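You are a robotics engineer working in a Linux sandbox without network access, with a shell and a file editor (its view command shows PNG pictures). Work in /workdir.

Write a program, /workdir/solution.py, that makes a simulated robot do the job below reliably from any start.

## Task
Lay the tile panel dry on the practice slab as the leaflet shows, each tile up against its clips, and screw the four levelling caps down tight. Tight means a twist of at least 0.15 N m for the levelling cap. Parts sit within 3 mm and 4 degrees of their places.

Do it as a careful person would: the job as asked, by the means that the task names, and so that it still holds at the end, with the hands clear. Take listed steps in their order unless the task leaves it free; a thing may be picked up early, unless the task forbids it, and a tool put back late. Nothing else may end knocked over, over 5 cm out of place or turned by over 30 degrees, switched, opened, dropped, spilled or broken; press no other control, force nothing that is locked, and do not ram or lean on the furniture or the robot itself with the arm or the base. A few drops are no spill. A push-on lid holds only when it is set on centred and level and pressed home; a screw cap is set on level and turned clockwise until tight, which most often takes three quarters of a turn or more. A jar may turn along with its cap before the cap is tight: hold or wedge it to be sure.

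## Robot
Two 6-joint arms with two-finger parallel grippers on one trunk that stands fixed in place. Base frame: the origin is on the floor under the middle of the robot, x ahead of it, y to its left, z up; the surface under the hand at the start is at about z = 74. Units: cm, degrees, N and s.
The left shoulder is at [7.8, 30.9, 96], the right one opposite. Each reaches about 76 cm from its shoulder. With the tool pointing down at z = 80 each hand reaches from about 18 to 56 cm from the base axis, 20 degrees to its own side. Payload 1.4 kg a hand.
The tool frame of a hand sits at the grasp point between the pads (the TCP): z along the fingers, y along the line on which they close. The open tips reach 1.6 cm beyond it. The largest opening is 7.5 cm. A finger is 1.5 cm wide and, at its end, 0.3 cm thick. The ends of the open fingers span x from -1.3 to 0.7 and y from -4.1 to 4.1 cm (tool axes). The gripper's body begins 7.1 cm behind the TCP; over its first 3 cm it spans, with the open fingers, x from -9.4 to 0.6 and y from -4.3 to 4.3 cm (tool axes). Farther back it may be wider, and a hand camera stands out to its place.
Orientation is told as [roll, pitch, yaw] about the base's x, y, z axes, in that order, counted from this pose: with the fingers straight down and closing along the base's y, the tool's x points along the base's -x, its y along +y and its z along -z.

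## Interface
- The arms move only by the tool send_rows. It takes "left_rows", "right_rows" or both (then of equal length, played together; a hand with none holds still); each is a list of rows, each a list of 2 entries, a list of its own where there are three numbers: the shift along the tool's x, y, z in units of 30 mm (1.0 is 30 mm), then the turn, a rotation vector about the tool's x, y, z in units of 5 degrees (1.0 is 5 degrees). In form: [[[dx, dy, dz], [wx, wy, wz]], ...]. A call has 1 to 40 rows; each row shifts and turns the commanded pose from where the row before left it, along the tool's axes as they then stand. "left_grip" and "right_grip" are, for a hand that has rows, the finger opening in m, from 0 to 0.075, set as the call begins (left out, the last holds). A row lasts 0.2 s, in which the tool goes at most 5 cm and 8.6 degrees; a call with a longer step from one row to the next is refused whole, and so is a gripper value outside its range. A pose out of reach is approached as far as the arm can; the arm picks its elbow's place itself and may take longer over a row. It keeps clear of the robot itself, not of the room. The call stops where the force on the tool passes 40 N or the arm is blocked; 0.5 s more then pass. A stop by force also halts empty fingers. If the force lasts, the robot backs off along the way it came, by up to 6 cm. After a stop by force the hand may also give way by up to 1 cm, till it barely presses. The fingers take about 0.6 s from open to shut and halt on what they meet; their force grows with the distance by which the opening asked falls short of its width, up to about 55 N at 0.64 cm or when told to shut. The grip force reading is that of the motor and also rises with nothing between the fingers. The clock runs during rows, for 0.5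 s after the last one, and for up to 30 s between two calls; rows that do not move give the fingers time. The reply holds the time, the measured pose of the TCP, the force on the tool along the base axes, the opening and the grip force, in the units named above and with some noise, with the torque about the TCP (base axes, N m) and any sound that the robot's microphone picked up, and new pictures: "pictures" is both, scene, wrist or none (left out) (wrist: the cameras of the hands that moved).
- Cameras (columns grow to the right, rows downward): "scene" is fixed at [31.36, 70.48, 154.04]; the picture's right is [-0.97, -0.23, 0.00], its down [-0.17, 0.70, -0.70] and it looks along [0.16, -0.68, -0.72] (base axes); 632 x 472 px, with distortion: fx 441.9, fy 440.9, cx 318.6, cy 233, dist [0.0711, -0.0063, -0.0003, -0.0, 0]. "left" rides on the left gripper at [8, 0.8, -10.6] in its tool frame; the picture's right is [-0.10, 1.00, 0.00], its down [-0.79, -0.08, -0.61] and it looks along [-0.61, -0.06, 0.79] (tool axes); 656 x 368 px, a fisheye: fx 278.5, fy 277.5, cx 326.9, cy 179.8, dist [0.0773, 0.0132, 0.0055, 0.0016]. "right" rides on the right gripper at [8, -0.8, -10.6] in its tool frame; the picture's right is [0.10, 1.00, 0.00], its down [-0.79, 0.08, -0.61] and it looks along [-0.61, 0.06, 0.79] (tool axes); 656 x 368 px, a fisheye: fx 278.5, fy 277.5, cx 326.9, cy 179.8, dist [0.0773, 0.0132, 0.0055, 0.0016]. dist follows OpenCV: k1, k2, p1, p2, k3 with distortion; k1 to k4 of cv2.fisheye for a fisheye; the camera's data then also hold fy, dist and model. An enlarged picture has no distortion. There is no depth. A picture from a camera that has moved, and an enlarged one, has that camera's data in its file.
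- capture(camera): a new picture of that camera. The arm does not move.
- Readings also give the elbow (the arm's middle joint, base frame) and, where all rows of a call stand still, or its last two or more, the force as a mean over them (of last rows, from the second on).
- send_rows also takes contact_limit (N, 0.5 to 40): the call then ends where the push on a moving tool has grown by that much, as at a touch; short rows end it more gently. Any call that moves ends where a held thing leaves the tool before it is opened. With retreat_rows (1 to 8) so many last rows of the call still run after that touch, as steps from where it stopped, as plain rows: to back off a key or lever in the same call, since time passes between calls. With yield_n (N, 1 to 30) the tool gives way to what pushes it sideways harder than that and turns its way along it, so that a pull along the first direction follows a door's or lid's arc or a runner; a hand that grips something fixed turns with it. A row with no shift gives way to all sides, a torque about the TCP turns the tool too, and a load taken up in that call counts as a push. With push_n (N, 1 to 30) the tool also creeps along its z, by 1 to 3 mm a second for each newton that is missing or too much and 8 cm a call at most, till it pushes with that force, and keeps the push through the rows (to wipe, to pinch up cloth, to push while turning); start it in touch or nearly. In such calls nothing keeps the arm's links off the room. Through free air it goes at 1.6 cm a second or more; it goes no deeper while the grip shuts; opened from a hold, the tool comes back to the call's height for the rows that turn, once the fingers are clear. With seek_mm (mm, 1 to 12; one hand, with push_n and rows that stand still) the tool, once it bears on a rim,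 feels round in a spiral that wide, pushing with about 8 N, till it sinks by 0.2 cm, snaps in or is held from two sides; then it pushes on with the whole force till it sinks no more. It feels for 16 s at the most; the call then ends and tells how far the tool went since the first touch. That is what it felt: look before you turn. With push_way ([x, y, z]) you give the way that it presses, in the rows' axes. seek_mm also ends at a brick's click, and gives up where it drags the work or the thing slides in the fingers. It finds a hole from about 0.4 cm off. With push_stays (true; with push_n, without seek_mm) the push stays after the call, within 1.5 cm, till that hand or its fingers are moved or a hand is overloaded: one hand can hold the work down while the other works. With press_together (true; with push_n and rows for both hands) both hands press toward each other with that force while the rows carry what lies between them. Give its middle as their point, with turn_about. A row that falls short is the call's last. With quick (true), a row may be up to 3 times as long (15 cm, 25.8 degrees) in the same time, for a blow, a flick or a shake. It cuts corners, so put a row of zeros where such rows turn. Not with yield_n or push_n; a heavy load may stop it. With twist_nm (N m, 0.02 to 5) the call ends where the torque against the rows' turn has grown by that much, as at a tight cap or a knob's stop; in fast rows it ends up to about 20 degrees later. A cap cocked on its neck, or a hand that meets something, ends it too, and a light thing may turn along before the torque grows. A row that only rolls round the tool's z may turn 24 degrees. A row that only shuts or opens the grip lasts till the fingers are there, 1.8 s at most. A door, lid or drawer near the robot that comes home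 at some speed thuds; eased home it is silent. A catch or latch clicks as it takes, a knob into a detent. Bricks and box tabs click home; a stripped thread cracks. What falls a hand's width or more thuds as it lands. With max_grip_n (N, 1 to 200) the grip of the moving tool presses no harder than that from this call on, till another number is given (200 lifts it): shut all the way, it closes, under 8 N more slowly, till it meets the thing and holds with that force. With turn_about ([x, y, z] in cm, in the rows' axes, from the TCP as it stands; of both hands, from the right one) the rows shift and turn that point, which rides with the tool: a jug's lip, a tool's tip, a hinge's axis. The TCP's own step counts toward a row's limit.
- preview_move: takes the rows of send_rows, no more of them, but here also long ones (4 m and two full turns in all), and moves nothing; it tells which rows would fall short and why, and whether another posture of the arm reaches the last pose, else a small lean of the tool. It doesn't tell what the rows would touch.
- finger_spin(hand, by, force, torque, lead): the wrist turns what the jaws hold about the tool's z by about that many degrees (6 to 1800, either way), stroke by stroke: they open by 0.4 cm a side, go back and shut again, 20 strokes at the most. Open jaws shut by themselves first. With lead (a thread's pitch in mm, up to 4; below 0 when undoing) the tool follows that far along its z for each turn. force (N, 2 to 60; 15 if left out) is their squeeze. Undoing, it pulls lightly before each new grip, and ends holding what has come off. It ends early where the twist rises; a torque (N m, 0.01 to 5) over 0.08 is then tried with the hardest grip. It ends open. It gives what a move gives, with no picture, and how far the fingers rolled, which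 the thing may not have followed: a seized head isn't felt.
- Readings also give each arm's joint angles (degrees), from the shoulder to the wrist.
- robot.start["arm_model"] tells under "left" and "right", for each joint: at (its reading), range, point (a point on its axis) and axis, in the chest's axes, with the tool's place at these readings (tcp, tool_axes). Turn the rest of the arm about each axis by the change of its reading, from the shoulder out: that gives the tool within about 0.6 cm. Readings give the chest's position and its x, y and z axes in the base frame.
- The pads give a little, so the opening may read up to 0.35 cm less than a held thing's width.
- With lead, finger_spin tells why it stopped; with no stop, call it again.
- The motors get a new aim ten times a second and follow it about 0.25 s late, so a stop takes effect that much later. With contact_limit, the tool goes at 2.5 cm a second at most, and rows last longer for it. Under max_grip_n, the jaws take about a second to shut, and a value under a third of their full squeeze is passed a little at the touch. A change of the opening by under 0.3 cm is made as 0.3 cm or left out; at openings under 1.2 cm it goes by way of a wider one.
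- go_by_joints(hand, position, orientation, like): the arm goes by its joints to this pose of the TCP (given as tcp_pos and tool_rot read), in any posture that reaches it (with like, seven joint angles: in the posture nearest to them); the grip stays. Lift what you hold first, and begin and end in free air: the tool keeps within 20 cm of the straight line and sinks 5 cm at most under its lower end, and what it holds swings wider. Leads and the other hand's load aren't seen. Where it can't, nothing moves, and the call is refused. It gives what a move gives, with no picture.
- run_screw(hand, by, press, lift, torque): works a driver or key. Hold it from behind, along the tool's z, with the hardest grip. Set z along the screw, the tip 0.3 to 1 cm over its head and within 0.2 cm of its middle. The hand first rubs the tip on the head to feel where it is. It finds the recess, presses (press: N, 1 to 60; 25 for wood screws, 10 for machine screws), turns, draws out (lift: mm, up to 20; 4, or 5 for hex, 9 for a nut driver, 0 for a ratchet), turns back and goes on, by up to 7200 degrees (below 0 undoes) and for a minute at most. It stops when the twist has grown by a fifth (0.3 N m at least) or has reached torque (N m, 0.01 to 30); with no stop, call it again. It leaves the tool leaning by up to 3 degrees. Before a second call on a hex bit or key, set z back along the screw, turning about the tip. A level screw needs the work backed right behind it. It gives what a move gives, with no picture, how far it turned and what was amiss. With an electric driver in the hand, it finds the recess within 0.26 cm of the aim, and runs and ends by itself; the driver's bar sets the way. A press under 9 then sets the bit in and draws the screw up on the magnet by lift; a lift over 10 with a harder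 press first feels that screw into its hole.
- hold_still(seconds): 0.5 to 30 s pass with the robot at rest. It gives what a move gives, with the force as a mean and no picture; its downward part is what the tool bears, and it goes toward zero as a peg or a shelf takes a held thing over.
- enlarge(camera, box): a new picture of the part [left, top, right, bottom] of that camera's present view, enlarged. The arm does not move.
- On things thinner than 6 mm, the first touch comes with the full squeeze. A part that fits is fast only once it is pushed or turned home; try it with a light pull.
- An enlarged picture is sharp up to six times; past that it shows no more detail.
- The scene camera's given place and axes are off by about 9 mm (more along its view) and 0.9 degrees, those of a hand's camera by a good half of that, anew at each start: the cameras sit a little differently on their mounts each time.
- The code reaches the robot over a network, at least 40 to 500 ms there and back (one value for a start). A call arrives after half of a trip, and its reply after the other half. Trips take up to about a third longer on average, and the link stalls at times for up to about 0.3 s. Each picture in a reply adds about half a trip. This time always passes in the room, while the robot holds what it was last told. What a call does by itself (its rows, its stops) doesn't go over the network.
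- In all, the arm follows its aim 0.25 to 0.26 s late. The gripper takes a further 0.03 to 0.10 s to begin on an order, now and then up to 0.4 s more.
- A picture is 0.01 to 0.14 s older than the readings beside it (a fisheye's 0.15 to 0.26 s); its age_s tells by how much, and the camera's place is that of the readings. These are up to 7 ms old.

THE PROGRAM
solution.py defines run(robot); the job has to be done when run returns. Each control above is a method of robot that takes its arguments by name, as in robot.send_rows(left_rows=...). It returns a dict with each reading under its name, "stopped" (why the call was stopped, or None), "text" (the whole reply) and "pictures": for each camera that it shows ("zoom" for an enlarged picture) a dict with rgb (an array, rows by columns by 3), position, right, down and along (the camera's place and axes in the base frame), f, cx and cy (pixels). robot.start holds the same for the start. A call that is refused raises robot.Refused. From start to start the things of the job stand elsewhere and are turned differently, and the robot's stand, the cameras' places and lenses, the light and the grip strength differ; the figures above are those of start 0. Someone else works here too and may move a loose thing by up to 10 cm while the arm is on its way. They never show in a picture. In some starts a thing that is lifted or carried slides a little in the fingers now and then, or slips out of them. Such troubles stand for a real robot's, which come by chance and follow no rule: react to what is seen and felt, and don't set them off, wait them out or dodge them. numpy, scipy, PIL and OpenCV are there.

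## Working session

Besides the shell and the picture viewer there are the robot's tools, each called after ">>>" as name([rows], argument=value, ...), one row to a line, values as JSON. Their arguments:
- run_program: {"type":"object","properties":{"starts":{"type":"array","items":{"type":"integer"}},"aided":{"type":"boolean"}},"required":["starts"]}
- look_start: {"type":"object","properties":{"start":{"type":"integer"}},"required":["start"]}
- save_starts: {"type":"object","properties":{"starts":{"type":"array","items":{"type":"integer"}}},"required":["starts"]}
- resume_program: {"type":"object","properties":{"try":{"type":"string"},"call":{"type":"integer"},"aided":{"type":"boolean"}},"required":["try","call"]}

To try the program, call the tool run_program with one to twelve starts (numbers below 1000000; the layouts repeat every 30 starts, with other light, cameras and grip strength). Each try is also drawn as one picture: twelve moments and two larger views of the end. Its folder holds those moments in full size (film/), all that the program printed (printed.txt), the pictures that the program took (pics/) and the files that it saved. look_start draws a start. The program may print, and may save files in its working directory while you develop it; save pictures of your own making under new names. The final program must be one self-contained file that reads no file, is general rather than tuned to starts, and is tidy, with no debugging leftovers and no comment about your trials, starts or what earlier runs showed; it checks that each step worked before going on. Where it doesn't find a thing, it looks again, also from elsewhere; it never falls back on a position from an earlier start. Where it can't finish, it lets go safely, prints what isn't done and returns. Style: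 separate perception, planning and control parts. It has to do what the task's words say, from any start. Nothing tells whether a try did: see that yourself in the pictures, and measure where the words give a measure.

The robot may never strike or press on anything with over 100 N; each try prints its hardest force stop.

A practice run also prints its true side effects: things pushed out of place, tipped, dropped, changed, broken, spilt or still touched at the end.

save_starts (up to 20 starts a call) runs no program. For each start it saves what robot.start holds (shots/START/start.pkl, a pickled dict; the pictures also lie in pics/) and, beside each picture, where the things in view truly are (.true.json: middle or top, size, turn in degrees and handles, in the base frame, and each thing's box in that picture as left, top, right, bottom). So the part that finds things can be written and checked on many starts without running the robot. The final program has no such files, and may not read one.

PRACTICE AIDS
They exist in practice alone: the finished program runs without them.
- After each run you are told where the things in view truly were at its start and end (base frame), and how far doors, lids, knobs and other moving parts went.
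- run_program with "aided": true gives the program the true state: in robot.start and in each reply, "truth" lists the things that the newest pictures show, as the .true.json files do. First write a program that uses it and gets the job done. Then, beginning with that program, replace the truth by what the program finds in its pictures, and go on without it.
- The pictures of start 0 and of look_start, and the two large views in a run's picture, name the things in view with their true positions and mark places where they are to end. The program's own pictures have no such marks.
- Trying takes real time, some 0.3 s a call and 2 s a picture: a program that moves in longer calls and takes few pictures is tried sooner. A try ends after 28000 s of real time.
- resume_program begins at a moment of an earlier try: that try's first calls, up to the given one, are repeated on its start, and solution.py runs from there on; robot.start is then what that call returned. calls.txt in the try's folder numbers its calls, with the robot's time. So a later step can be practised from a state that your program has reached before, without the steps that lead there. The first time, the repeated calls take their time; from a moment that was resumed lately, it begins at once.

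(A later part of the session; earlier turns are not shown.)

```bash
cd /workdir/dev; wc -l src/*; cat src/82_hands*
```

```text
    13 src/00_head.py
   204 src/10_geometry.py
   149 src/20_things.py
   280 src/30_vision.py
   145 src/40_arm_model.py
   145 src/50_search.py
   311 src/55_scene.py
   125 src/60_room.py
   221 src/62_grips.py
   207 src/64_routes.py
    92 src/66_pushes.py
   275 src/70_arm.py
   134 src/80_skills.py
   278 src/82_hands.py
   238 src/90_job.py
  2817 total


# =============================================================================
# Control: taking a part, setting it down, pushing it, turning a cap
# =============================================================================

GRIP_FORCE = {"tile": 45, "trim": 50, "clip": 30, "cap": 25}
WEIGHT = {"tile": 1.1, "trim": 0.4, "clip": 0.03, "cap": 0.1}
DOWN_FORCE, SLIDE_FORCE, PUSH_FORCE, SCREW_FORCE = 1.2, 0.8, 1.0, 1.0
SCREW_SQUEEZE, SNUG_TWIST, TIGHT_TWIST = 55, 0.08, 0.21
RUNNING_SPEED, TIGHTENING_SPEED, TIGHTENING_ANGLE = 1.9, 0.19, 24


class Hands(Lookout):
    """What the hands do with the parts. overruns counts how often the held part has missed its guides."""

    overruns = 0

    def approach(self, route):
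        """Brings a hand over a part and looks at it from there. Gives the pick, if the part is there beyond doubt."""
        part, pick = route.part, route.pick()
        for _ in range(3):
            if pick is None:
                break
            begun = pick
            self.travel(pick.arm, pick_hover(pick.tool), WIDEST_OPENING if pick.opening < 4 else pick.opening)
            self.scene.update(self.look(pick.arm, apply(part.pose, part.kind.shape.corners)))
            print(f"   #{REC.n} hover credit {part.credit:.2f}", part.centre, part in self.scene.parts)  # DEV
            if part not in self.scene.parts or part.credit < 0.58 - 0.04 * len(self.scene.letdowns_at(part)):
                self.scene.note_letdown(part, pick.arm.hand, pick.tool)
                self.scene.lose(part)
                break
            pick = route.renew(begun)
            if pick and pick.arm is begun.arm and np.all(np.abs(twist_between(begun.tool, pick.tool)) < (1.5, 1.5, 1.5, 10, 10, 10)):
                return pick
        return None

    @staticmethod
    def _close_in(arm, tool):
        """Repeats the end of a move while the arm has stuck short of it. Gives whether it has got there."""
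        for _ in range(2):
            if np.all(np.abs(twist_between(tool, arm.tool)[:3]) < (0.3, 0.3, 0.18)):
                break
            arm.glide([tool], 0.3)
        print("   at", _, twist_between(tool, arm.tool))  # DEV
        return norm(twist_between(tool, arm.tool)[:3]) < 0.7

    def holds(self, arm, grip):
        return 0.08 < arm.opening and -0.45 < arm.opening - grip.width < 0.6

    def take(self, part, pick):
        """Takes a part from its hover. Gives whether the hand holds it; till it does, the try counts as a letdown."""
        arm = pick.arm
        self.scene.note_letdown(part, arm.hand, pick.tool)
        arm.glide([backed_off(pick.tool, 3.2), backed_off(pick.tool, 1.0), pick.tool], (1.0, 0.9, 0.5), pick.opening)
        arrived = self._close_in(arm, pick.tool)
        if arrived:
            arm.grip(0.0, max_grip_n=GRIP_FORCE[part.kind.sort])
        print("   width", arm.opening, pick.grip.width)  # DEV
        if arrived and self.holds(arm, pick.grip):
            self.scene.letdowns.pop()
            self.held, self.grip = part, grip_made(part, pick, arm.tool, arm.opening)
            self.taken, self.overruns = self.grip, 0
            arm.load = WEIGHT[part.kind.sort], apply(inverse(self.grip.tool), part.kind.shape.centre)
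        else:
            arm.grip(pick.opening)
        arm.glide([backed_off(arm.tool, 3.0)], 0.8)
        return self.held is not None

    def measure_grip(self, arm):
        """Looks how the part sits in the hand. Gives by how far its corners differ from what was thought."""
        part, corners = self.held, self.held.kind.shape.corners
        look = self.look(arm, apply(arm.tool @ inverse(self.grip.tool), corners))
        if not self.holds(arm, self.grip):
            raise Stopped("the part has slipped out")
        thought = part.pose = look.tool @ inverse(self.grip.tool)
        found, slid = find_in_hand(part.kind, look.tool @ inverse(self.taken.tool), look, self.scene.others(part))
        if found is not None:
            part.pose, self.grip = found, Grip(inverse(found) @ look.tool, self.grip.width)
            self.taken = self.grip if slid else self.taken
        print(f"   #{REC.n} grip", found is not None, "SLID" * slid, twist_between(inverse(look.tool) @ thought, inverse(self.grip.tool)), look.anchored)  # DEV
        REC.note(tag="grip", kind=part.kind.name, pose=part.pose, guess=thought)  # DEV
        return np.linalg.norm(apply(part.pose, corners) - apply(thought, corners), axis=1).max()

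    def bring(self, route, arm, aside):
        """Carries the held part to over where it is to be set down. Gives the put, if there is one."""
        for _ in range(3):
            put = route.put(arm, self.grip, aside)
            if put is None:
                break
            self.travel(arm, put.poses[0] @ self.grip.tool)
            if self.measure_grip(arm) < 0.6:
                break
        return put

    def descend(self, arm, put):
        """Lowers the held part in stages till it touches down. Gives False if it comes to rest too high."""
        touch, height = put.poses[1], put.way.height
        corners = self.held.kind.shape.corners
        print("   hover", twist_between(put.poses[0], self.held.pose))  # DEV
        for level in np.linspace(height, -0.2, 2 + int(height / 1.3))[1:]:
            arm.glide([shifted(touch, UP * level) @ self.grip.tool], 0.4)
            rise = (apply(arm.tool @ inverse(self.grip.tool), corners) - apply(touch, corners))[:, 2].max() - max(level, 0)
            print(f"   level {level:.1f} rise {rise:.2f}", twist_between(shifted(touch, UP * max(level, 0)), arm.tool @ inverse(self.grip.tool)))  # DEV
            if rise > (1.0 if not put.is_final else 0.6 if level > 0 else 0.48):
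                return False
        return True

    def slide(self, arm, stage, goal):
        """Pushes the held part down and up against its guides. Gives False if it has run well past them;
        it may then sit higher in the hand than it seems, and is aimed lower the next time."""
        point = apply(inverse(goal @ self.grip.tool), stage.point)
        aim = shifted(goal, 0.12 * stage.push - (0.1 + 0.3 * min(self.overruns, 2)) * UP)
        force = SLIDE_FORCE * stage.push - DOWN_FORCE * UP
        for _ in range(4):
            arm.glide([aim @ self.grip.tool], 0.2 if stage.push.any() else 1.2, press=(force, point))
            short = (stage.point - apply(arm.tool, point)) * stage.push
            yaw = twist_between(goal @ self.grip.tool, arm.tool)[5]
            print("   slide", force, "miss", apply(arm.tool, point) - stage.point, twist_between(goal @ self.grip.tool, arm.tool)[3:])  # DEV
            if not stage.push.any() or short.min() < -0.5 or (short.max() < 0.08 and abs(yaw) < 0.9):
                break
            force = force + 0.7 * stage.push * (short > 0.08)
            aim = turned_about(aim, -UP * yaw * 0.8 * (abs(yaw) > 0.6), stage.point)
        return short.min() > -0.75

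    def seat(self, arm, put):
        """Takes the held part along its way. Gives whether it is to be let go where it has got to."""
        stages = zip(put.way.stages[1:], put.poses[2:])
        if not self.descend(arm, put):
            return False
        if put.way.binds:
            with contextlib.suppress(Stopped):
                for stage, goal in stages:
                    self.slide(arm, stage, goal)
            return True
        if not all(self.slide(arm, stage, goal) for stage, goal in stages):
            self.overruns += 1
            return False
        if not put.is_final:
            return True
        self.measure_grip(arm)
        print("   seen", twist_between(put.poses[-1], self.held.pose))  # DEV
        miss = twist_between(put.poses[-1], self.held.pose)[:3]
        return max(*np.abs(miss * put.way.stages[-1].push), miss[2]) < 0.42

    def set_down(self, route, arm, tries):
        """Carries the held part on and lets go of it; after that many tries at its place, on a spare spot.
        Gives the put, or None if the part is still held."""
        for aside in [False] * tries + [True] * 2:
            put = self.bring(route, arm, aside)
            if put is None:
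                continue
            print(f"  #{REC.n} put", put.is_final, desc(put.poses[-1] @ self.grip.tool), round(put.cost, 1), put.way.stages[-1].push)  # DEV
            if self.seat(arm, put):
                self.release(arm, put.way.rest)
                return put
            route.place.disturbed |= put.is_final
            arm.relax()
            arm.glide([shifted(arm.tool, UP * put.way.height)], 0.5)
        return None

    def release(self, arm, rest):
        """Lets go of the held part, which should come to rest at that pose, and backs off."""
        part, grip = self.held, self.grip
        self.held = self.grip = arm.load = None
        part.pose, part.spread = rest, spread_of(0.15, 1.5)
        terrain = Terrain(self.scene.others(part))
        gap = min((RELEASE_GAP, 0.4, 0.7), key=lambda gap: terrain.crowding(arm.tool[None], grip.width, grip.opening(gap))[0] - gap)
        self._withdraw(arm, grip.opening(gap))

    @staticmethod
    def _withdraw(arm, opening):
        arm.relax()
        arm.grip(opening)
        arm.glide([backed_off(arm.tool, 1.5), backed_off(arm.tool, 5.0)], (0.5, 1.2))
        arm.grip(WIDEST_OPENING)

    def let_go(self):
        """Sets the held part down on whatever lies under it."""
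        arm, part = self.busy[0], self.held
        hanging = arm.tool @ inverse(self.grip.tool)
        drop = Terrain(self.scene.others(part)).gaps(hanging[None], part.kind.shape.skin[0], (0.0,))[0][0]
        with contextlib.suppress(Stopped):
            arm.glide([shifted(arm.tool, -UP * drop)], 0.5)
        self.release(arm, arm.tool @ inverse(self.grip.tool))

    def push(self, push, distance):
        """Pushes a part over that distance, up to its stop."""
        arm = push.arm
        start, end = (shifted(push.tool, push.direction * way) for way in (-PUSH_RUN_UP, distance + 0.1))
        self.travel(arm, shifted(start, UP * 2.5), push.opening)
        self.look(arm)
        arm.glide([start], 0.5)
        if self._close_in(arm, start):
            arm.glide([push.tool], 0.25)
            for strength in PUSH_FORCE * np.array([1.0, 1.8, 2.6]):
                arm.glide([end], 0.2, press=(push.direction * strength, UP * FINGER_TIP))
                print("   pushed", strength, twist_between(end, arm.tool))  # DEV
                if twist_between(arm.tool, end)[:3] @ push.direction < 0.2:
                    break
            arm.relax()
        back = shifted(arm.tool, -push.direction * 0.5)
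        arm.glide([back, shifted(back, UP * 4.5)], (0.4, 1.2))
        arm.grip(WIDEST_OPENING)

    def _reach_round(self, stroke, angle, height):
        """Brings the open jaws round a cap."""
        self.travel(stroke.arm, backed_off(stroke.at(angle, height), 3.0), stroke.opening)
        self.look(stroke.arm)
        stroke.arm.glide([stroke.at(angle, height)], 0.7)

    @staticmethod
    def _turn(stroke, start, end, height, speed, twist):
        """Grips a cap anew at one angle of a stroke and turns it to another, or till it withstands a twist (N m).
        The hand bears down, so that the cap does not pull its clip out of the pocket.
        Gives how far it has turned, and whether it has met that twist."""
        arm, press = stroke.arm, (-UP * SCREW_FORCE, stroke.grip_point)
        arm.glide(stroke.arc(stroke.angle_of(arm.tool), start, height), RUNNING_SPEED, stroke.opening, max_grip_n=SCREW_SQUEEZE)
        arm.cancel_drift(6)
        try:
            arm.glide(stroke.arc(start, end, height, THREAD_PITCH), speed, 0.0, press,
                      surge=2.0 * (speed > TIGHTENING_SPEED), max_grip_n=SCREW_SQUEEZE, twist_nm=twist)
        except Stopped as stop:
            print(f"   #{REC.n} h {height:.2f} twist {twist:.2f} met after {stroke.angle_of(arm.tool) - start:.1f}", str(stop)[:60])  # DEV
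            if "torque" not in str(stop):
                raise
            return stroke.angle_of(arm.tool) - start, True
        print(f"   #{REC.n} h {height:.2f} twist {twist:.2f} Mz {arm.moment[2]:.2f} w {arm.opening}", twist_between(stroke.at(end, height - THREAD_PITCH * (end - start) / 360), arm.tool))  # DEV
        if abs(end - stroke.angle_of(arm.tool)) > 1.5:
            arm.relax()
        return end - start, False

    def _tighten(self, stroke, height):
        """Turns a cap slowly till it withstands the full twist from the outset. Gives False if it still runs freely."""
        start, free_turns = (stroke.angle - TIGHTENING_ANGLE) / 2, 0
        for _ in range(6):
            turned, met = self._turn(stroke, start, start + TIGHTENING_ANGLE, height, TIGHTENING_SPEED, TIGHT_TWIST)
            free_turns += not met
            if (met and turned < 6) or free_turns == 2:
                break
        return met

    def screw(self, stroke, cap):
        """Runs a cap down till it is snug, and then tightens it. Gives whether it has got tight."""
        height, snug_twist, tight = stroke.height_of(cap), SNUG_TWIST, False
        self._reach_round(stroke, 0, height)
        for _ in range(math.ceil((height + 0.6) / THREAD_PITCH * 360 / stroke.angle) + 1):
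            speed = RUNNING_SPEED if height > 0.3 else RUNNING_SPEED / 2
            turned, snug = self._turn(stroke, 0, stroke.angle, height, speed, snug_twist)
            height -= THREAD_PITCH * turned / 360
            cap.pose = flat_pose(stroke.foot + UP * max(height, 0.0))
            if snug:
                snug_twist = min(1.3 * snug_twist, 0.15)
                if tight := self._tighten(stroke, height):
                    break
        self._withdraw(stroke.arm, stroke.opening)
        return tight

    def unscrew(self, stroke, cap):
        """Loosens a cap by one stroke."""
        height = stroke.height_of(cap)
        self._reach_round(stroke, stroke.angle, height)
        self._turn(stroke, stroke.angle, 0, height, RUNNING_SPEED, 4 * TIGHT_TWIST)
        self._withdraw(stroke.arm, stroke.opening)

    def recover(self):
        """After a stop: notes whether the held part has slipped out, and lifts the hands clear."""
        for arm in self.busy:
            with contextlib.suppress(Stopped):
                arm.relax()
            if self.held is not None and not self.holds(arm, self.grip):
                self.held.pose = arm.tool @ inverse(self.grip.tool)
                self.scene.lose(self.held)
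                self.held = self.grip = arm.load = None
            with contextlib.suppress(Stopped):
                if self.held is None:
                    arm.grip(arm.opening + 0.6)
                arm.glide([backed_off(arm.tool, 3.0)], 0.8)
```

```bash
cd /workdir/dev; cat src/90_job*
```

```text
# =============================================================================
# The job
# =============================================================================

MOST_TRIES, MOST_ROUNDS = 16, 4
PUSH_OPENING, HIGHEST_TIGHT_CAP, FALL_RANGE = 6.8, 0.65, 13.0


class Job:
    """Works through the leaflet's steps, and goes back to whatever is found out of its place."""

    def __init__(self, robot):
        self.hands = Hands(robot)
        self.scene, self.steps = self.hands.scene, leaflet_steps()
        self.places = [place for step in self.steps for place in step]
        self.caps = sorted(self.steps[-1], key=lambda cap: cap.pose[0, 3])

    def attempt(self, action, *arguments, times=1):
        """Carries out an action; where the robot stops it, the hands are lifted clear before the next time."""
        for _ in range(times):
            try:
                return action(*arguments)
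            except Stopped as stop:
                print(f"#{REC.n} STOPPED in {action.__name__}:", stop)  # DEV
                self.hands.recover()
        return None

    def get_ready(self, arm):
        if not self.hands.find_slab(arm):
            return False
        self.hands.calibrate(arm)
        self.hands.survey(arm)
        return True

    def loose(self, kind):
        """The loose parts of a kind; if one of them lies on the slab, that one."""
        parts = [part for part in self.scene.parts if part.kind is kind and not part.placed]
        return [part for part in parts if over_slab(part.centre)] or parts

    def route_to(self, place):
        parts = [self.hands.held] if self.hands.held else self.loose(place.kind)
        return best_route(self.hands.arms, parts, self.scene, place) if parts else None

    def next_place(self):
        """The open place of the earliest step; of several, the one that is begun or else the hardest to serve."""
        for step in self.steps:
            places = [place for place in step if place.part is None]
            if places:
                begun = [place for place in places if place.tries]
                return begun[0] if begun else max(places, key=lambda place: getattr(self.route_to(place), "cost", 0))
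        return None

    def find_missing(self):
        """Looks for the parts that are not where they were, and checks what they may have fallen on."""
        while self.scene.missing and self.hands.held is None:
            part = self.scene.missing[-1]
            print(f"#{REC.n} looking for", part.kind.name, part.centre)  # DEV
            point = np.array([*part.centre[:2], 0.0])
            self.hands.search_round(point, part.kind)
            self.scene.missing.remove(part)
            self.review([place for place in self.places if norm(place.pose[:3, 3] - point) < FALL_RANGE])

    def carry(self, route, tries=3):
        """Takes a part along one leg of a route; with no tries at its place, aside.
        Gives the put, or None if that has not worked."""
        hands = self.hands
        if hands.held is None:
            pick = hands.approach(route)
            if pick is None:
                print(f"#{REC.n} {route.place.name}: no pick after the approach", route.part in self.scene.parts)  # DEV
                return None
            print(f"#{REC.n} {route.place.name}: {pick.arm.hand} {desc(pick.tool)} cost {route.cost:.1f} lean {lean_of(route.part.pose):.0f}")  # DEV
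            if not hands.take(route.part, pick):
                return None
            hands.measure_grip(pick.arm)
        return hands.set_down(route, hands.busy[0], tries)

    def push_home(self, place, part, sits):
        """Pushes a tile up to its clips if there is a gap. Gives whether it was pushed.
        Tight caps are loosened for that only if the tile does not sit."""
        gap, clamps = place.gap(part), [cap for cap in self.caps if cap.tight and cap.borders(place)]
        if gap < LARGEST_GAP or (sits and clamps):
            return False
        for cap in clamps:
            self.loosen(cap)
        point = place.pose[:3, 3] + place.outward * (2.5 + gap) - Y_AXIS * np.sign(place.pose[1, 3])
        push = plan_push(self.hands.arms, Terrain(self.scene.parts), point, -place.outward, PUSH_OPENING, (0.3, 0.95))
        print(f"  #{REC.n} push {gap:.2f}", push and (push.arm.hand, desc(push.tool), round(push.cost, 1)))  # DEV
        if push is not None:
            self.hands.push(push, gap)
            part.pose = place.pose
        return push is not None

    def confirm(self, place, part, from_here=False):
        """Checks that a part sits in its place, and pushes it there if that is all it lacks."""
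        sits = self.hands.inspect(place, part, from_here)
        for _ in range(2):
            if sits is None or not self.push_home(place, part, sits):
                break
            sits = self.hands.inspect(place, part, True)
        place.part, part.placed = part if sits else None, bool(sits)
        place.rejections, place.disturbed = place.rejections + (not sits), place.disturbed or not sits
        if not sits: print(f"#{REC.n} NOT SEATED", place.name, sits)  # DEV
        if sits is None:
            self.scene.lose(part)

    def is_clamped(self, place, part):
        """Whether a part lies about at its place, where it is screwed on or has a cap over it."""
        error = place.error(part)
        if place.kind is CAP:
            return norm(error[:2]) < 1 and error[2] < THREAD_LENGTH - 0.35
        return norm(error[:2]) < 2 and any(cap.part and cap.borders(place) for cap in self.caps)

    def clearing_route(self, part):
        """A route for a loose part that keeps the fingers from another one, if there is such a part."""
        skin = apply(part.pose, part.kind.shape.skin[0])
        for other, place in itertools.product(self.scene.others(part), self.places):
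            if not other.placed and place.part is None and place.kind is other.kind and other.distance(skin).min() < 1.5:
                route = best_route(self.hands.arms, [other], self.scene, place)
                if not self.is_clamped(place, other) and route.pick() is not None:
                    return route
        return None

    def get_at(self, place, part):
        """Deals with a part that can't be taken: clears the way to it, or else looks at it again."""
        print(f"#{REC.n} no pick for", place.name, part.centre, lean_of(part.pose))  # DEV
        if not self.is_clamped(place, part) and (route := self.clearing_route(part)) is not None:
            self.carry(route, 0)
        elif norm(place.error(part)[:3]) > 2:
            self.scene.lose(part)
        elif place.rejections < 4:
            self.confirm(place, part)
        else:
            place.part, place.faulty, part.placed = part, True, True

    def serve(self, place):
        """One try at a place."""
        route = self.route_to(place)
        if route is None:
            print(f"#{REC.n} no part for", place.name)  # DEV
            if not self.hands.search_round(place.pose[:3, 3], place.kind):
                place.tries += MOST_TRIES // 3
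            return
        part, free_hand = route.part, self.hands.held is None
        if free_hand and place.admits(part):
            self.confirm(place, part)
        elif free_hand and (self.is_clamped(place, part) or route.pick() is None):
            self.get_at(place, part)
        elif (put := self.carry(route)) is not None and put.is_final:
            self.confirm(place, part, True)

    def is_hemmed_in(self, place):
        """A clip under a tile, and a tile between two others, can't move and hardly shows."""
        tiles = sum(other.part is not None and other.kind.sort == "tile" and other.borders(place) for other in self.places)
        return tiles >= {"clip": 1, "tile": 2}.get(place.kind.sort, math.inf)

    def review(self, places):
        """Checks that parts still sit in their places."""
        for place in sorted(places, key=lambda place: place.pose[1, 3] * -self.hands.busy[0].side):
            if place.part is not None and not place.faulty and not self.is_hemmed_in(place):
                print(f"#{REC.n} review", place.name)  # DEV
                self.attempt(self.confirm, place, place.part, times=3)

    def lay(self):
        """Fills the open places. Gives whether it has filled them all."""
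        while True:
            self.attempt(self.find_missing, times=3)
            place = self.next_place()
            if place is None or place.tries >= MOST_TRIES:
                return place is None
            REC.checkpoint(self)  # DEV
            place.tries += 1
            self.attempt(self.serve, place)
            if place.disturbed and self.hands.held is None and (place.part is not None or place.tries % 3 == 0):
                place.disturbed = False
                self.review([other for other in self.places if other.borders(place)])

    def stroke_for(self, cap):
        return plan_stroke(self.hands.arms, self.scene.parts, cap.pose[:3, 3])

    def loosen(self, cap):
        if (stroke := self.stroke_for(cap)) is not None:
            print(f"#{REC.n} loosen", cap.name)  # DEV
            cap.tight = False
            self.hands.unscrew(stroke, cap.part)

    def tighten(self, cap):
        """Screws a cap tight and checks that it is down on the tiles; one that has jammed higher up is freed."""
        if (stroke := self.stroke_for(cap)) is None:
            return
        print(f"#{REC.n} tighten {cap.name}: {stroke.arm.hand} {stroke.angle} {desc(stroke.tool)} cost {stroke.cost:.1f} h {stroke.height_of(cap.part):.2f}")  # DEV
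        tight = self.attempt(self.hands.screw, stroke, cap.part)
        self.confirm(cap, cap.part, True)
        if tight and cap.part is not None:
            cap.tight = True
            if stroke.height_of(cap.part) > HIGHEST_TIGHT_CAP:
                self.loosen(cap)

    def tighten_all(self):
        for cap in self.caps * 3:
            if cap.part is not None and not cap.tight:
                REC.checkpoint(self)  # DEV
                self.attempt(self.tighten, cap)

    def undone(self):
        return [place for place in self.places if place.part is None or (place.kind is CAP and not place.tight)]

    def work(self):
        """Setting the caps on may jolt the outer tiles and tightening may drag them, so each is followed by a review."""
        for _ in range(MOST_ROUNDS):
            if not self.undone() or not self.lay():
                break
            REC.checkpoint(self)  # DEV
            self.review([place for place in self.places if place.outward is not None])
            if all(place.part for place in self.places):
                self.tighten_all()
                REC.checkpoint(self)  # DEV
                self.review([place for place in self.places if place.kind is not CAP])

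    def finish(self):
        """Empties the hand, tightens any cap that has been left loose, and tells what has not been done."""
        if self.hands.held is not None:
            self.attempt(self.hands.let_go)
        self.tighten_all()
        for arm in list(self.hands.busy):
            self.attempt(self.hands.park, arm, times=3)
        faults = [place.name + (" is not tight" if place.part else " is not in place") for place in self.undone()]
        faults += [place.name + " does not seem to sit well" for place in self.places if place.faulty]
        print("Not done: " + "; ".join(faults) + "." if faults else "The panel is laid and its caps are tight.")


def run(robot):
    job = Job(robot)
    if all(job.attempt(job.get_ready, arm, times=3) for arm in job.hands.arms):
        job.work()
    job.finish()
```

```bash
cd /workdir/dev; cat src/62_grips* src/66_pushes*
```

```text
# =============================================================================
# Planning: how parts can be held, and where they go
# =============================================================================

@functools.cache
def symmetries(kind):
    """The turns that leave a part looking the same."""
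    turns = [flat_pose((0, 0, 0), yaw) for yaw in range(0, 360, 15 if kind is CAP else 180)]
    if kind is TRIM:
        turns += [turned_about(p, X_AXIS * 180, kind.shape.centre) for p in turns]
    return np.array(turns)


@dataclass(eq=False)
class Grip:
    """The tool's pose in a part's frame, and the part's width between the pads."""
    tool: np.ndarray
    width: float
    cost: float = 0.0

    def opening(self, gap):
        """An opening that leaves a gap on either side; the jaws make no narrow opening exactly."""
        return min(max(self.width + 2 * gap, 1.3), WIDEST_OPENING)


def pinch(yaw, tilt, point, width, cost=0.0, tips=None):
    """A grip with the middle of the pads at a point or, if given, with the fingertips at that height."""
    rotation = tool_rotation(yaw, tilt)
    tool = pose(point - rotation[:, 2] * 0.8, rotation)
    if tips is not None:
        tool[2, 3] += tips - apply(tool, [(-0.6, 0, FINGER_TIP), (0.6, 0, FINGER_TIP)])[:, 2].min()
    return Grip(tool, width, cost + min(max(abs(tilt - 10) - 12, 0) / 25, 1.3) ** 2)


@functools.cache
def grips(kind):
    tilts = (-15, 0, 10, 20, 30, 38, 46)
    if kind.sort == "tile":
        return [pinch(90, tilt, (0, along, 0), 5.0, (along / 4) ** 2, 0.2) for tilt in tilts for along in (-3, -1.5, 0, 1.5, 3)]
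    if kind is TRIM:
        pairs = list(itertools.product(tilts, range(-6, 7, 2)))
        upright = [pinch(0, tilt, (along, 0, 0), 1.0, (along / 4.5) ** 2, 0.6) for tilt, along in pairs]
        lying = [pinch(0, tilt, (along, 0, 0), 1.3, (along / 4.5) ** 2, -0.3) for tilt, along in pairs]
        return upright + [Grip(pose(kind.shape.centre, turn(X_AXIS * 90)) @ grip.tool, grip.width, grip.cost) for grip in lying]
    tilts += (58, 72, 90, 110, 122, 128, 134, 140, 160, 180, -30, -40, -50, -70, -90, -110, -130, -155)
    if kind is CLIP:
        options = [pinch(yaw, tilt, (0, 0, height), width, cost + abs(height - 2.2))
                   for yaw, width, cost in ((90, 0.29, 0.0), (0, 1.46, 0.3)) for tilt in tilts for height in (2.2, 2.6)]
        options += [pinch(yaw, tilt, (0, 0, 0.1), width, 1.5) for yaw, width in ((90, 3.0), (0, 3.6))
                    for tilt in tilts if abs(tilt) > 60]
    else:
        options = [pinch(0, tilt, (0, 0, height), width, cost) for tilt in tilts
                   for height, width, cost in ((2.4, 2.6, 0.0), (2.9, 2.6, 0.6), (0.3, 3.76, 1.5))]
    return [grip for grip in options
            if kind.shape.distance(apply(grip.tool, finger_points(grip.width, grip.width))).min() > 0.04]


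@functools.cache
def approaches(kind, grip):
    """The tool's poses in the part's frame from which a grip comes about, and their costs.
    A trim may be taken with the hand rolled over, for reach: it squares up between the pads."""
    tools, costs = [grip.tool], [0.0]
    for roll in (12, -12, 22, -22, 32, -32) if kind is TRIM else ():
        down = -UP if grip.width < 1.1 else Y_AXIS
        rolled = turned_about(grip.tool, X_AXIS * roll, kind.shape.centre)
        deepest = (apply(rolled, finger_points(grip.width, grip.opening(0.65))) @ down).max()
        tools.append(shifted(rolled, down * ((kind.shape.corners @ down).max() - 0.15 - deepest)))
        costs.append(0.6 + abs(roll) / 12)
    return np.array(tools), np.array(costs)


@dataclass
class Stage:
    """A part's pose on its way, the point on which it bears there, and the way it is pushed against its guides."""
    pose: np.ndarray
    point: np.ndarray
    push: np.ndarray


@dataclass(eq=False)
class Way:
    """How a part comes to rest: from that height down to its first stage, then on through the others.
    A way that binds the part can't be gone back."""
    stages: list
    height: float
    rest: np.ndarray
    cost: float = 0.0
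    binds: bool = False

    @property
    def poses(self):
        return np.array([shifted(self.stages[0].pose, UP * self.height)] + [stage.pose for stage in self.stages])


def straight_down(end, rest):
    return Way([Stage(end, end[:3, 3], np.zeros(3))], 2.0, rest)


def edge_first(rest, half, toward, steps, height, cost=0.0):
    """A way on which a part leans toward a corner of its place, touches down a little short of it
    and slides up to the guides there. Each step has the leans toward x and toward y, and by how
    much the part is short in x and in y."""
    toward, stages = np.array([*toward, 0.0]), []
    corner, guided = toward * (*half, 0.0), np.array([*steps[0][1], 0.0]) > 0
    for leans, short in steps:
        leans, short = np.array([*leans, 0.0]), np.array([*short, 0.0])
        leaning = turned_about(rest, np.cross(UP, toward * leans), rest[:3, 3] + corner)
        stages.append(Stage(shifted(leaning, -toward * short), rest[:3, 3] + corner * (leans > 0) - toward * short,
                            toward * (guided & (short == 0))))
    return Way(stages, height, rest, cost)


@dataclass(eq=False)
class Place:
    """Where a part belongs, and the ways of bringing it there. outward points to where a tile that
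    has to be pushed up to its clips comes from. It is disturbed if a try at it has gone wrong since its
    neighbours were checked, and faulty if its part seems amiss and can't be put right."""
    name: str
    kind: Kind
    pose: np.ndarray
    ways: list
    outward: np.ndarray = None
    part: Part = None
    tries: int = 0
    rejections: int = 0
    tight: bool = False
    disturbed: bool = False
    faulty: bool = False

    def error(self, part):
        """The twist from this place to a part."""
        turns = [turn_vector(rotation @ self.pose[:3, :3].T) for rotation in (part.pose @ symmetries(self.kind))[:, :3, :3]]
        return np.r_[part.centre - apply(self.pose, self.kind.shape.centre), min(turns, key=norm)]

    def levelled(self, part):
        """The pose that a part has if it lies level between the guides of this place, and its spread."""
        free = np.array([self.outward is not None, False, self.kind is CAP, False, False, self.kind is not TRIM])
        sigmas = np.where(free, (0.2, 0.2, 0.4, 0.2, 0.2, 1.5), (0.09, 0.08, 0.06, 0.2, 0.2, 0.4))
        return moved(self.pose, self.error(part) * free), spread_of(sigmas[:3], sigmas[3:])

    def excess(self, part):
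        """By how much a part's errors pass their limits. A cap may stand anywhere on its thread.
        Where a part can't be got to sit better, the task's own limits will do."""
        error, limits = self.error(part), SEATING_LIMITS[self.kind.sort]
        if self.kind is CAP:
            error[2] -= np.clip(error[2], 0, THREAD_LENGTH)
        return np.abs(error) - (limits if self.rejections < 3 else np.maximum(limits, TASK_LIMITS))

    def admits(self, part):
        return bool((self.excess(part) < 0).all())

    def is_plain(self, part):
        """Whether a part has been measured well enough to tell if it sits in this place."""
        excess, sigmas = self.excess(part), np.sqrt(np.diag(part.spread))
        return (excess > 2 * sigmas).any() or (excess < -sigmas).all()

    def gap(self, part):
        """How far a tile that lies flat in line with its clips has to be pushed to be up against them."""
        error = self.error(part)
        if self.outward is None or np.any(np.abs(error) > (2.0, 0.45, 0.3, 2.0, 3.0, 10.0)):
            return 0.0
        return error[:3] @ self.outward + 4.5 * math.radians(abs(error[5]))

    def borders(self, other):
        return other is not self and norm(other.pose[:2, 3] - self.pose[:2, 3]) < 8


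CORNERS = list(itertools.product((1, -1), repeat=2))
SEATING_LIMITS = {"trim": (0.22, 0.22, 0.2, 8.0, 0.9, 1.5), "clip": (0.17, 0.17, 0.2, 2.4, 2.4, 3.5),
                  "tile": (0.27, 0.38, 0.23, 1.7, 2.6, 3.0), "cap": (0.45, 0.45, 0.4, 10.0, 10.0, 180.0)}
TASK_LIMITS = (0.3, 0.3, 0.3, 4.0, 4.0, 4.0)
FINGER_ROOM, LARGEST_GAP = 0.7, 0.15


def trim_place(x, y):
    """A trim comes in from the outer side of its groove, where no tile can be in its way."""
    rest = flat_pose((x, y, -GROOVE_DEPTH))
    steps = [((1.3, 15), (0.35, 0.28)), ((1.3, 15), (0, 0.28)), ((0, 15), (0, 0.28)), ((0, 14), (0, 0)), ((0, 3), (0, 0))]
    ways = [edge_first(rest, (7.85, 0.5), corner, steps, 2.0) for corner in CORNERS if corner[1] * y < 0]
    return Place(f"the edge trim at y = {y:.0f}", TRIM, rest, ways)


def clip_place(x, y):
    rest = flat_pose((x, y, -POCKET_DEPTH))
    ways = [edge_first(rest, (1.5, 1.8), corner, [(leans, (0.36, 0.36)), (leans, (0, 0))], 2.0, (max(leans) - 6) / 15)
            for corner in CORNERS for leans in ((6, 6), (13, 6), (6, 13))]
    return Place(f"the clip at x = {x:.0f}, y = {y:.0f}", CLIP, rest, ways)


def tile_place(kind, row, column):
    """Tiles of the middle row go down between the clips' straps. The others are set down a little
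    farther out, where a finger has room, and are then pushed up to their clips.
    A tile whose inner edge is raised has no guide to slide against."""
    rest = flat_pose((row * ROW_PITCH, column * TILE_PITCH, 0.0))
    start, ends = shifted(rest, X_AXIS * row * FINGER_ROOM), [-column] if column else (1, -1)
    rolls = [(1, 0)] + [(side, roll) for side in (1, -1) for roll in ((7, 14, 20) if row else (6,))]
    ways = []
    for end, (side, roll) in itertools.product(ends, rolls):
        unguided = side == row and roll > 0
        steps = [((roll, 0), (0, 0.04))] * 3 if unguided else [((roll, 7), (0, 0.33)), ((roll, 7), (0, 0)), ((roll, 0.5), (0, 0))]
        ways.append(edge_first(start, (2.5, 5.0), (side, end), steps, 2.2 if row else 3.6, roll / 12 + 0.3 * unguided))
    name = f"the {kind.name} in the {('near', 'middle', 'far')[row + 1]} row at y = {rest[1, 3]:.0f}"
    return Place(name, kind, shifted(rest, -X_AXIS * row * 0.05), ways, X_AXIS * row if row else None)


def cap_place(x, y):
    """A cap is set on its thread and given a first turn."""
    rest = flat_pose((x, y, TILE_THICKNESS))
    top = rest[:3, 3] + UP * THREAD_LENGTH
    stages = [Stage(flat_pose(top, yaw), top, np.zeros(3)) for yaw in (0, -50)]
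    return Place(f"the cap at x = {x:.0f}, y = {y:.0f}", CAP, rest, [Way(stages, 1.5, stages[-1].pose, binds=True)])


def leaflet_steps():
    """The places of each step, in the leaflet's order."""
    rows = (0, (WHITE, BLACK, WHITE)), (1, (GREEN, WHITE, GREEN)), (-1, (GREEN, WHITE, GREEN))
    return [[trim_place(*groove) for groove in GROOVES], [clip_place(*pocket) for pocket in POCKETS],
            *([tile_place(kind, row, column) for kind, column in zip(kinds, (1, 0, -1))] for row, kinds in rows),
            [cap_place(*pocket) for pocket in POCKETS]]


# =============================================================================
# Planning: pushing a part along with both fingertips
# =============================================================================

PUSH_RUN_UP = 0.5


@dataclass
class Push:
    """tool: the pose at which the fingers just touch the part."""
    arm: object
    tool: np.ndarray
    direction: np.ndarray
    opening: float
    cost: float


def plan_push(arms, terrain, point, direction, opening, heights):
    """Fingers side by side behind a point of a part's side, which reaches over these heights."""
    sections = np.array(FINGER_SECTIONS[::-1]).T
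    zs = np.arange(FINGER_TIP, -2.0, -0.05)
    profile = np.concatenate([np.c_[np.interp(zs, sections[0], xs), 0 * zs, zs] for xs in sections[1:3]])
    yaw, pushes = math.degrees(math.atan2(direction[1], direction[0])), []
    for arm, about, tilt in itertools.product(arms, (0, 180), (-15, 0, 10, 20, 27, 34, 40, 46, 49, 52)):
        rotation = tool_rotation(yaw + about, tilt)
        points = profile @ rotation.T
        lift = heights[0] - points[:, 2].min()
        front = (points[points[:, 2] + lift < heights[1]] @ direction).max()
        tool = pose((*(point - direction * front)[:2], lift), rotation)
        start = shifted(tool, -direction * PUSH_RUN_UP)
        overhang = max(tilt if about else 42 - tilt, 0)
        cost = (strain(arm.calibration, np.array([start, shifted(start, UP * 3), shifted(tool, direction * 1.5)])).max()
                + terrain.crowding(start[None], opening, opening)[0] + (overhang / 35) ** 2 + max(tilt - 25, 0) / 40)
        pushes.append(Push(arm, tool, direction, opening, cost))
    best = min(pushes, key=lambda push: push.cost)
    return best if best.cost < HOPELESS else None


# =============================================================================
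# Planning: turning a cap, stroke by stroke
# =============================================================================

STROKE_STEP, LONGEST_STROKE = 10, 180
CAP_GRIP_HEIGHT = 2.4


@dataclass
class Stroke:
    """A clockwise turn by an angle about the upright axis through a cap's foot.
    tool is the pose at which it begins for a cap that is right down."""
    arm: object
    foot: np.ndarray
    tool: np.ndarray
    angle: float
    opening: float
    cost: float

    @property
    def grip_point(self):
        return apply(inverse(self.tool), self.foot + UP * CAP_GRIP_HEIGHT)

    def height_of(self, cap):
        return float(np.clip(cap.pose[2, 3] - self.foot[2], 0, THREAD_LENGTH))

    def at(self, angle, height):
        """The tool's pose for a cap at that height; the fingertips stay clear of its flange."""
        return shifted(turned_about(self.tool, -UP * angle, self.foot), UP * max(height, 0.2))

    def angle_of(self, tool):
        return self.angle / 2 - twist_between(self.at(self.angle / 2, 0.0), tool)[5]

    def arc(self, start, end, height, pitch=0.0):
        angles = np.linspace(start, end, 2 + int(abs(end - start) / STROKE_STEP))[1:]
        return [self.at(angle, height - pitch * (angle - start) / 360) for angle in angles]


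def plan_stroke(arms, parts, foot):
    """The stroke that is longest without straining the arm or crowding the hand."""
    terrain = Terrain([part for part in parts if norm(part.centre[:2] - foot[:2]) > 1])
    turns, strokes = np.array([flat_pose(foot, yaw) for yaw in range(200, -201, -STROKE_STEP)]), []
    for arm, tilt, gap in itertools.product(arms, (0, 10, 17, 24, 31, 38, 46, 52), (0.55, 0.35)):
        grip = pinch(0, tilt, (0, 0, CAP_GRIP_HEIGHT), 2.6)
        tools, opening = turns @ grip.tool, grip.opening(gap)
        costs = np.maximum(*(strain(arm.calibration, shifted(tools, UP * height)) for height in (0.0, THREAD_LENGTH + 3)))
        costs += terrain.crowding(tools, grip.width, opening) + tilt / 100 + 0.55 - gap
        for steps in range(3, LONGEST_STROKE // STROKE_STEP + 1):
            worst = np.lib.stride_tricks.sliding_window_view(costs, steps + 1).max(axis=1)
            strokes.append(Stroke(arm, foot, tools[worst.argmin()], steps * STROKE_STEP, opening, worst.min() + 16 / steps))
    best = min(strokes, key=lambda stroke: stroke.cost)
    return best if best.cost < HOPELESS else None
```

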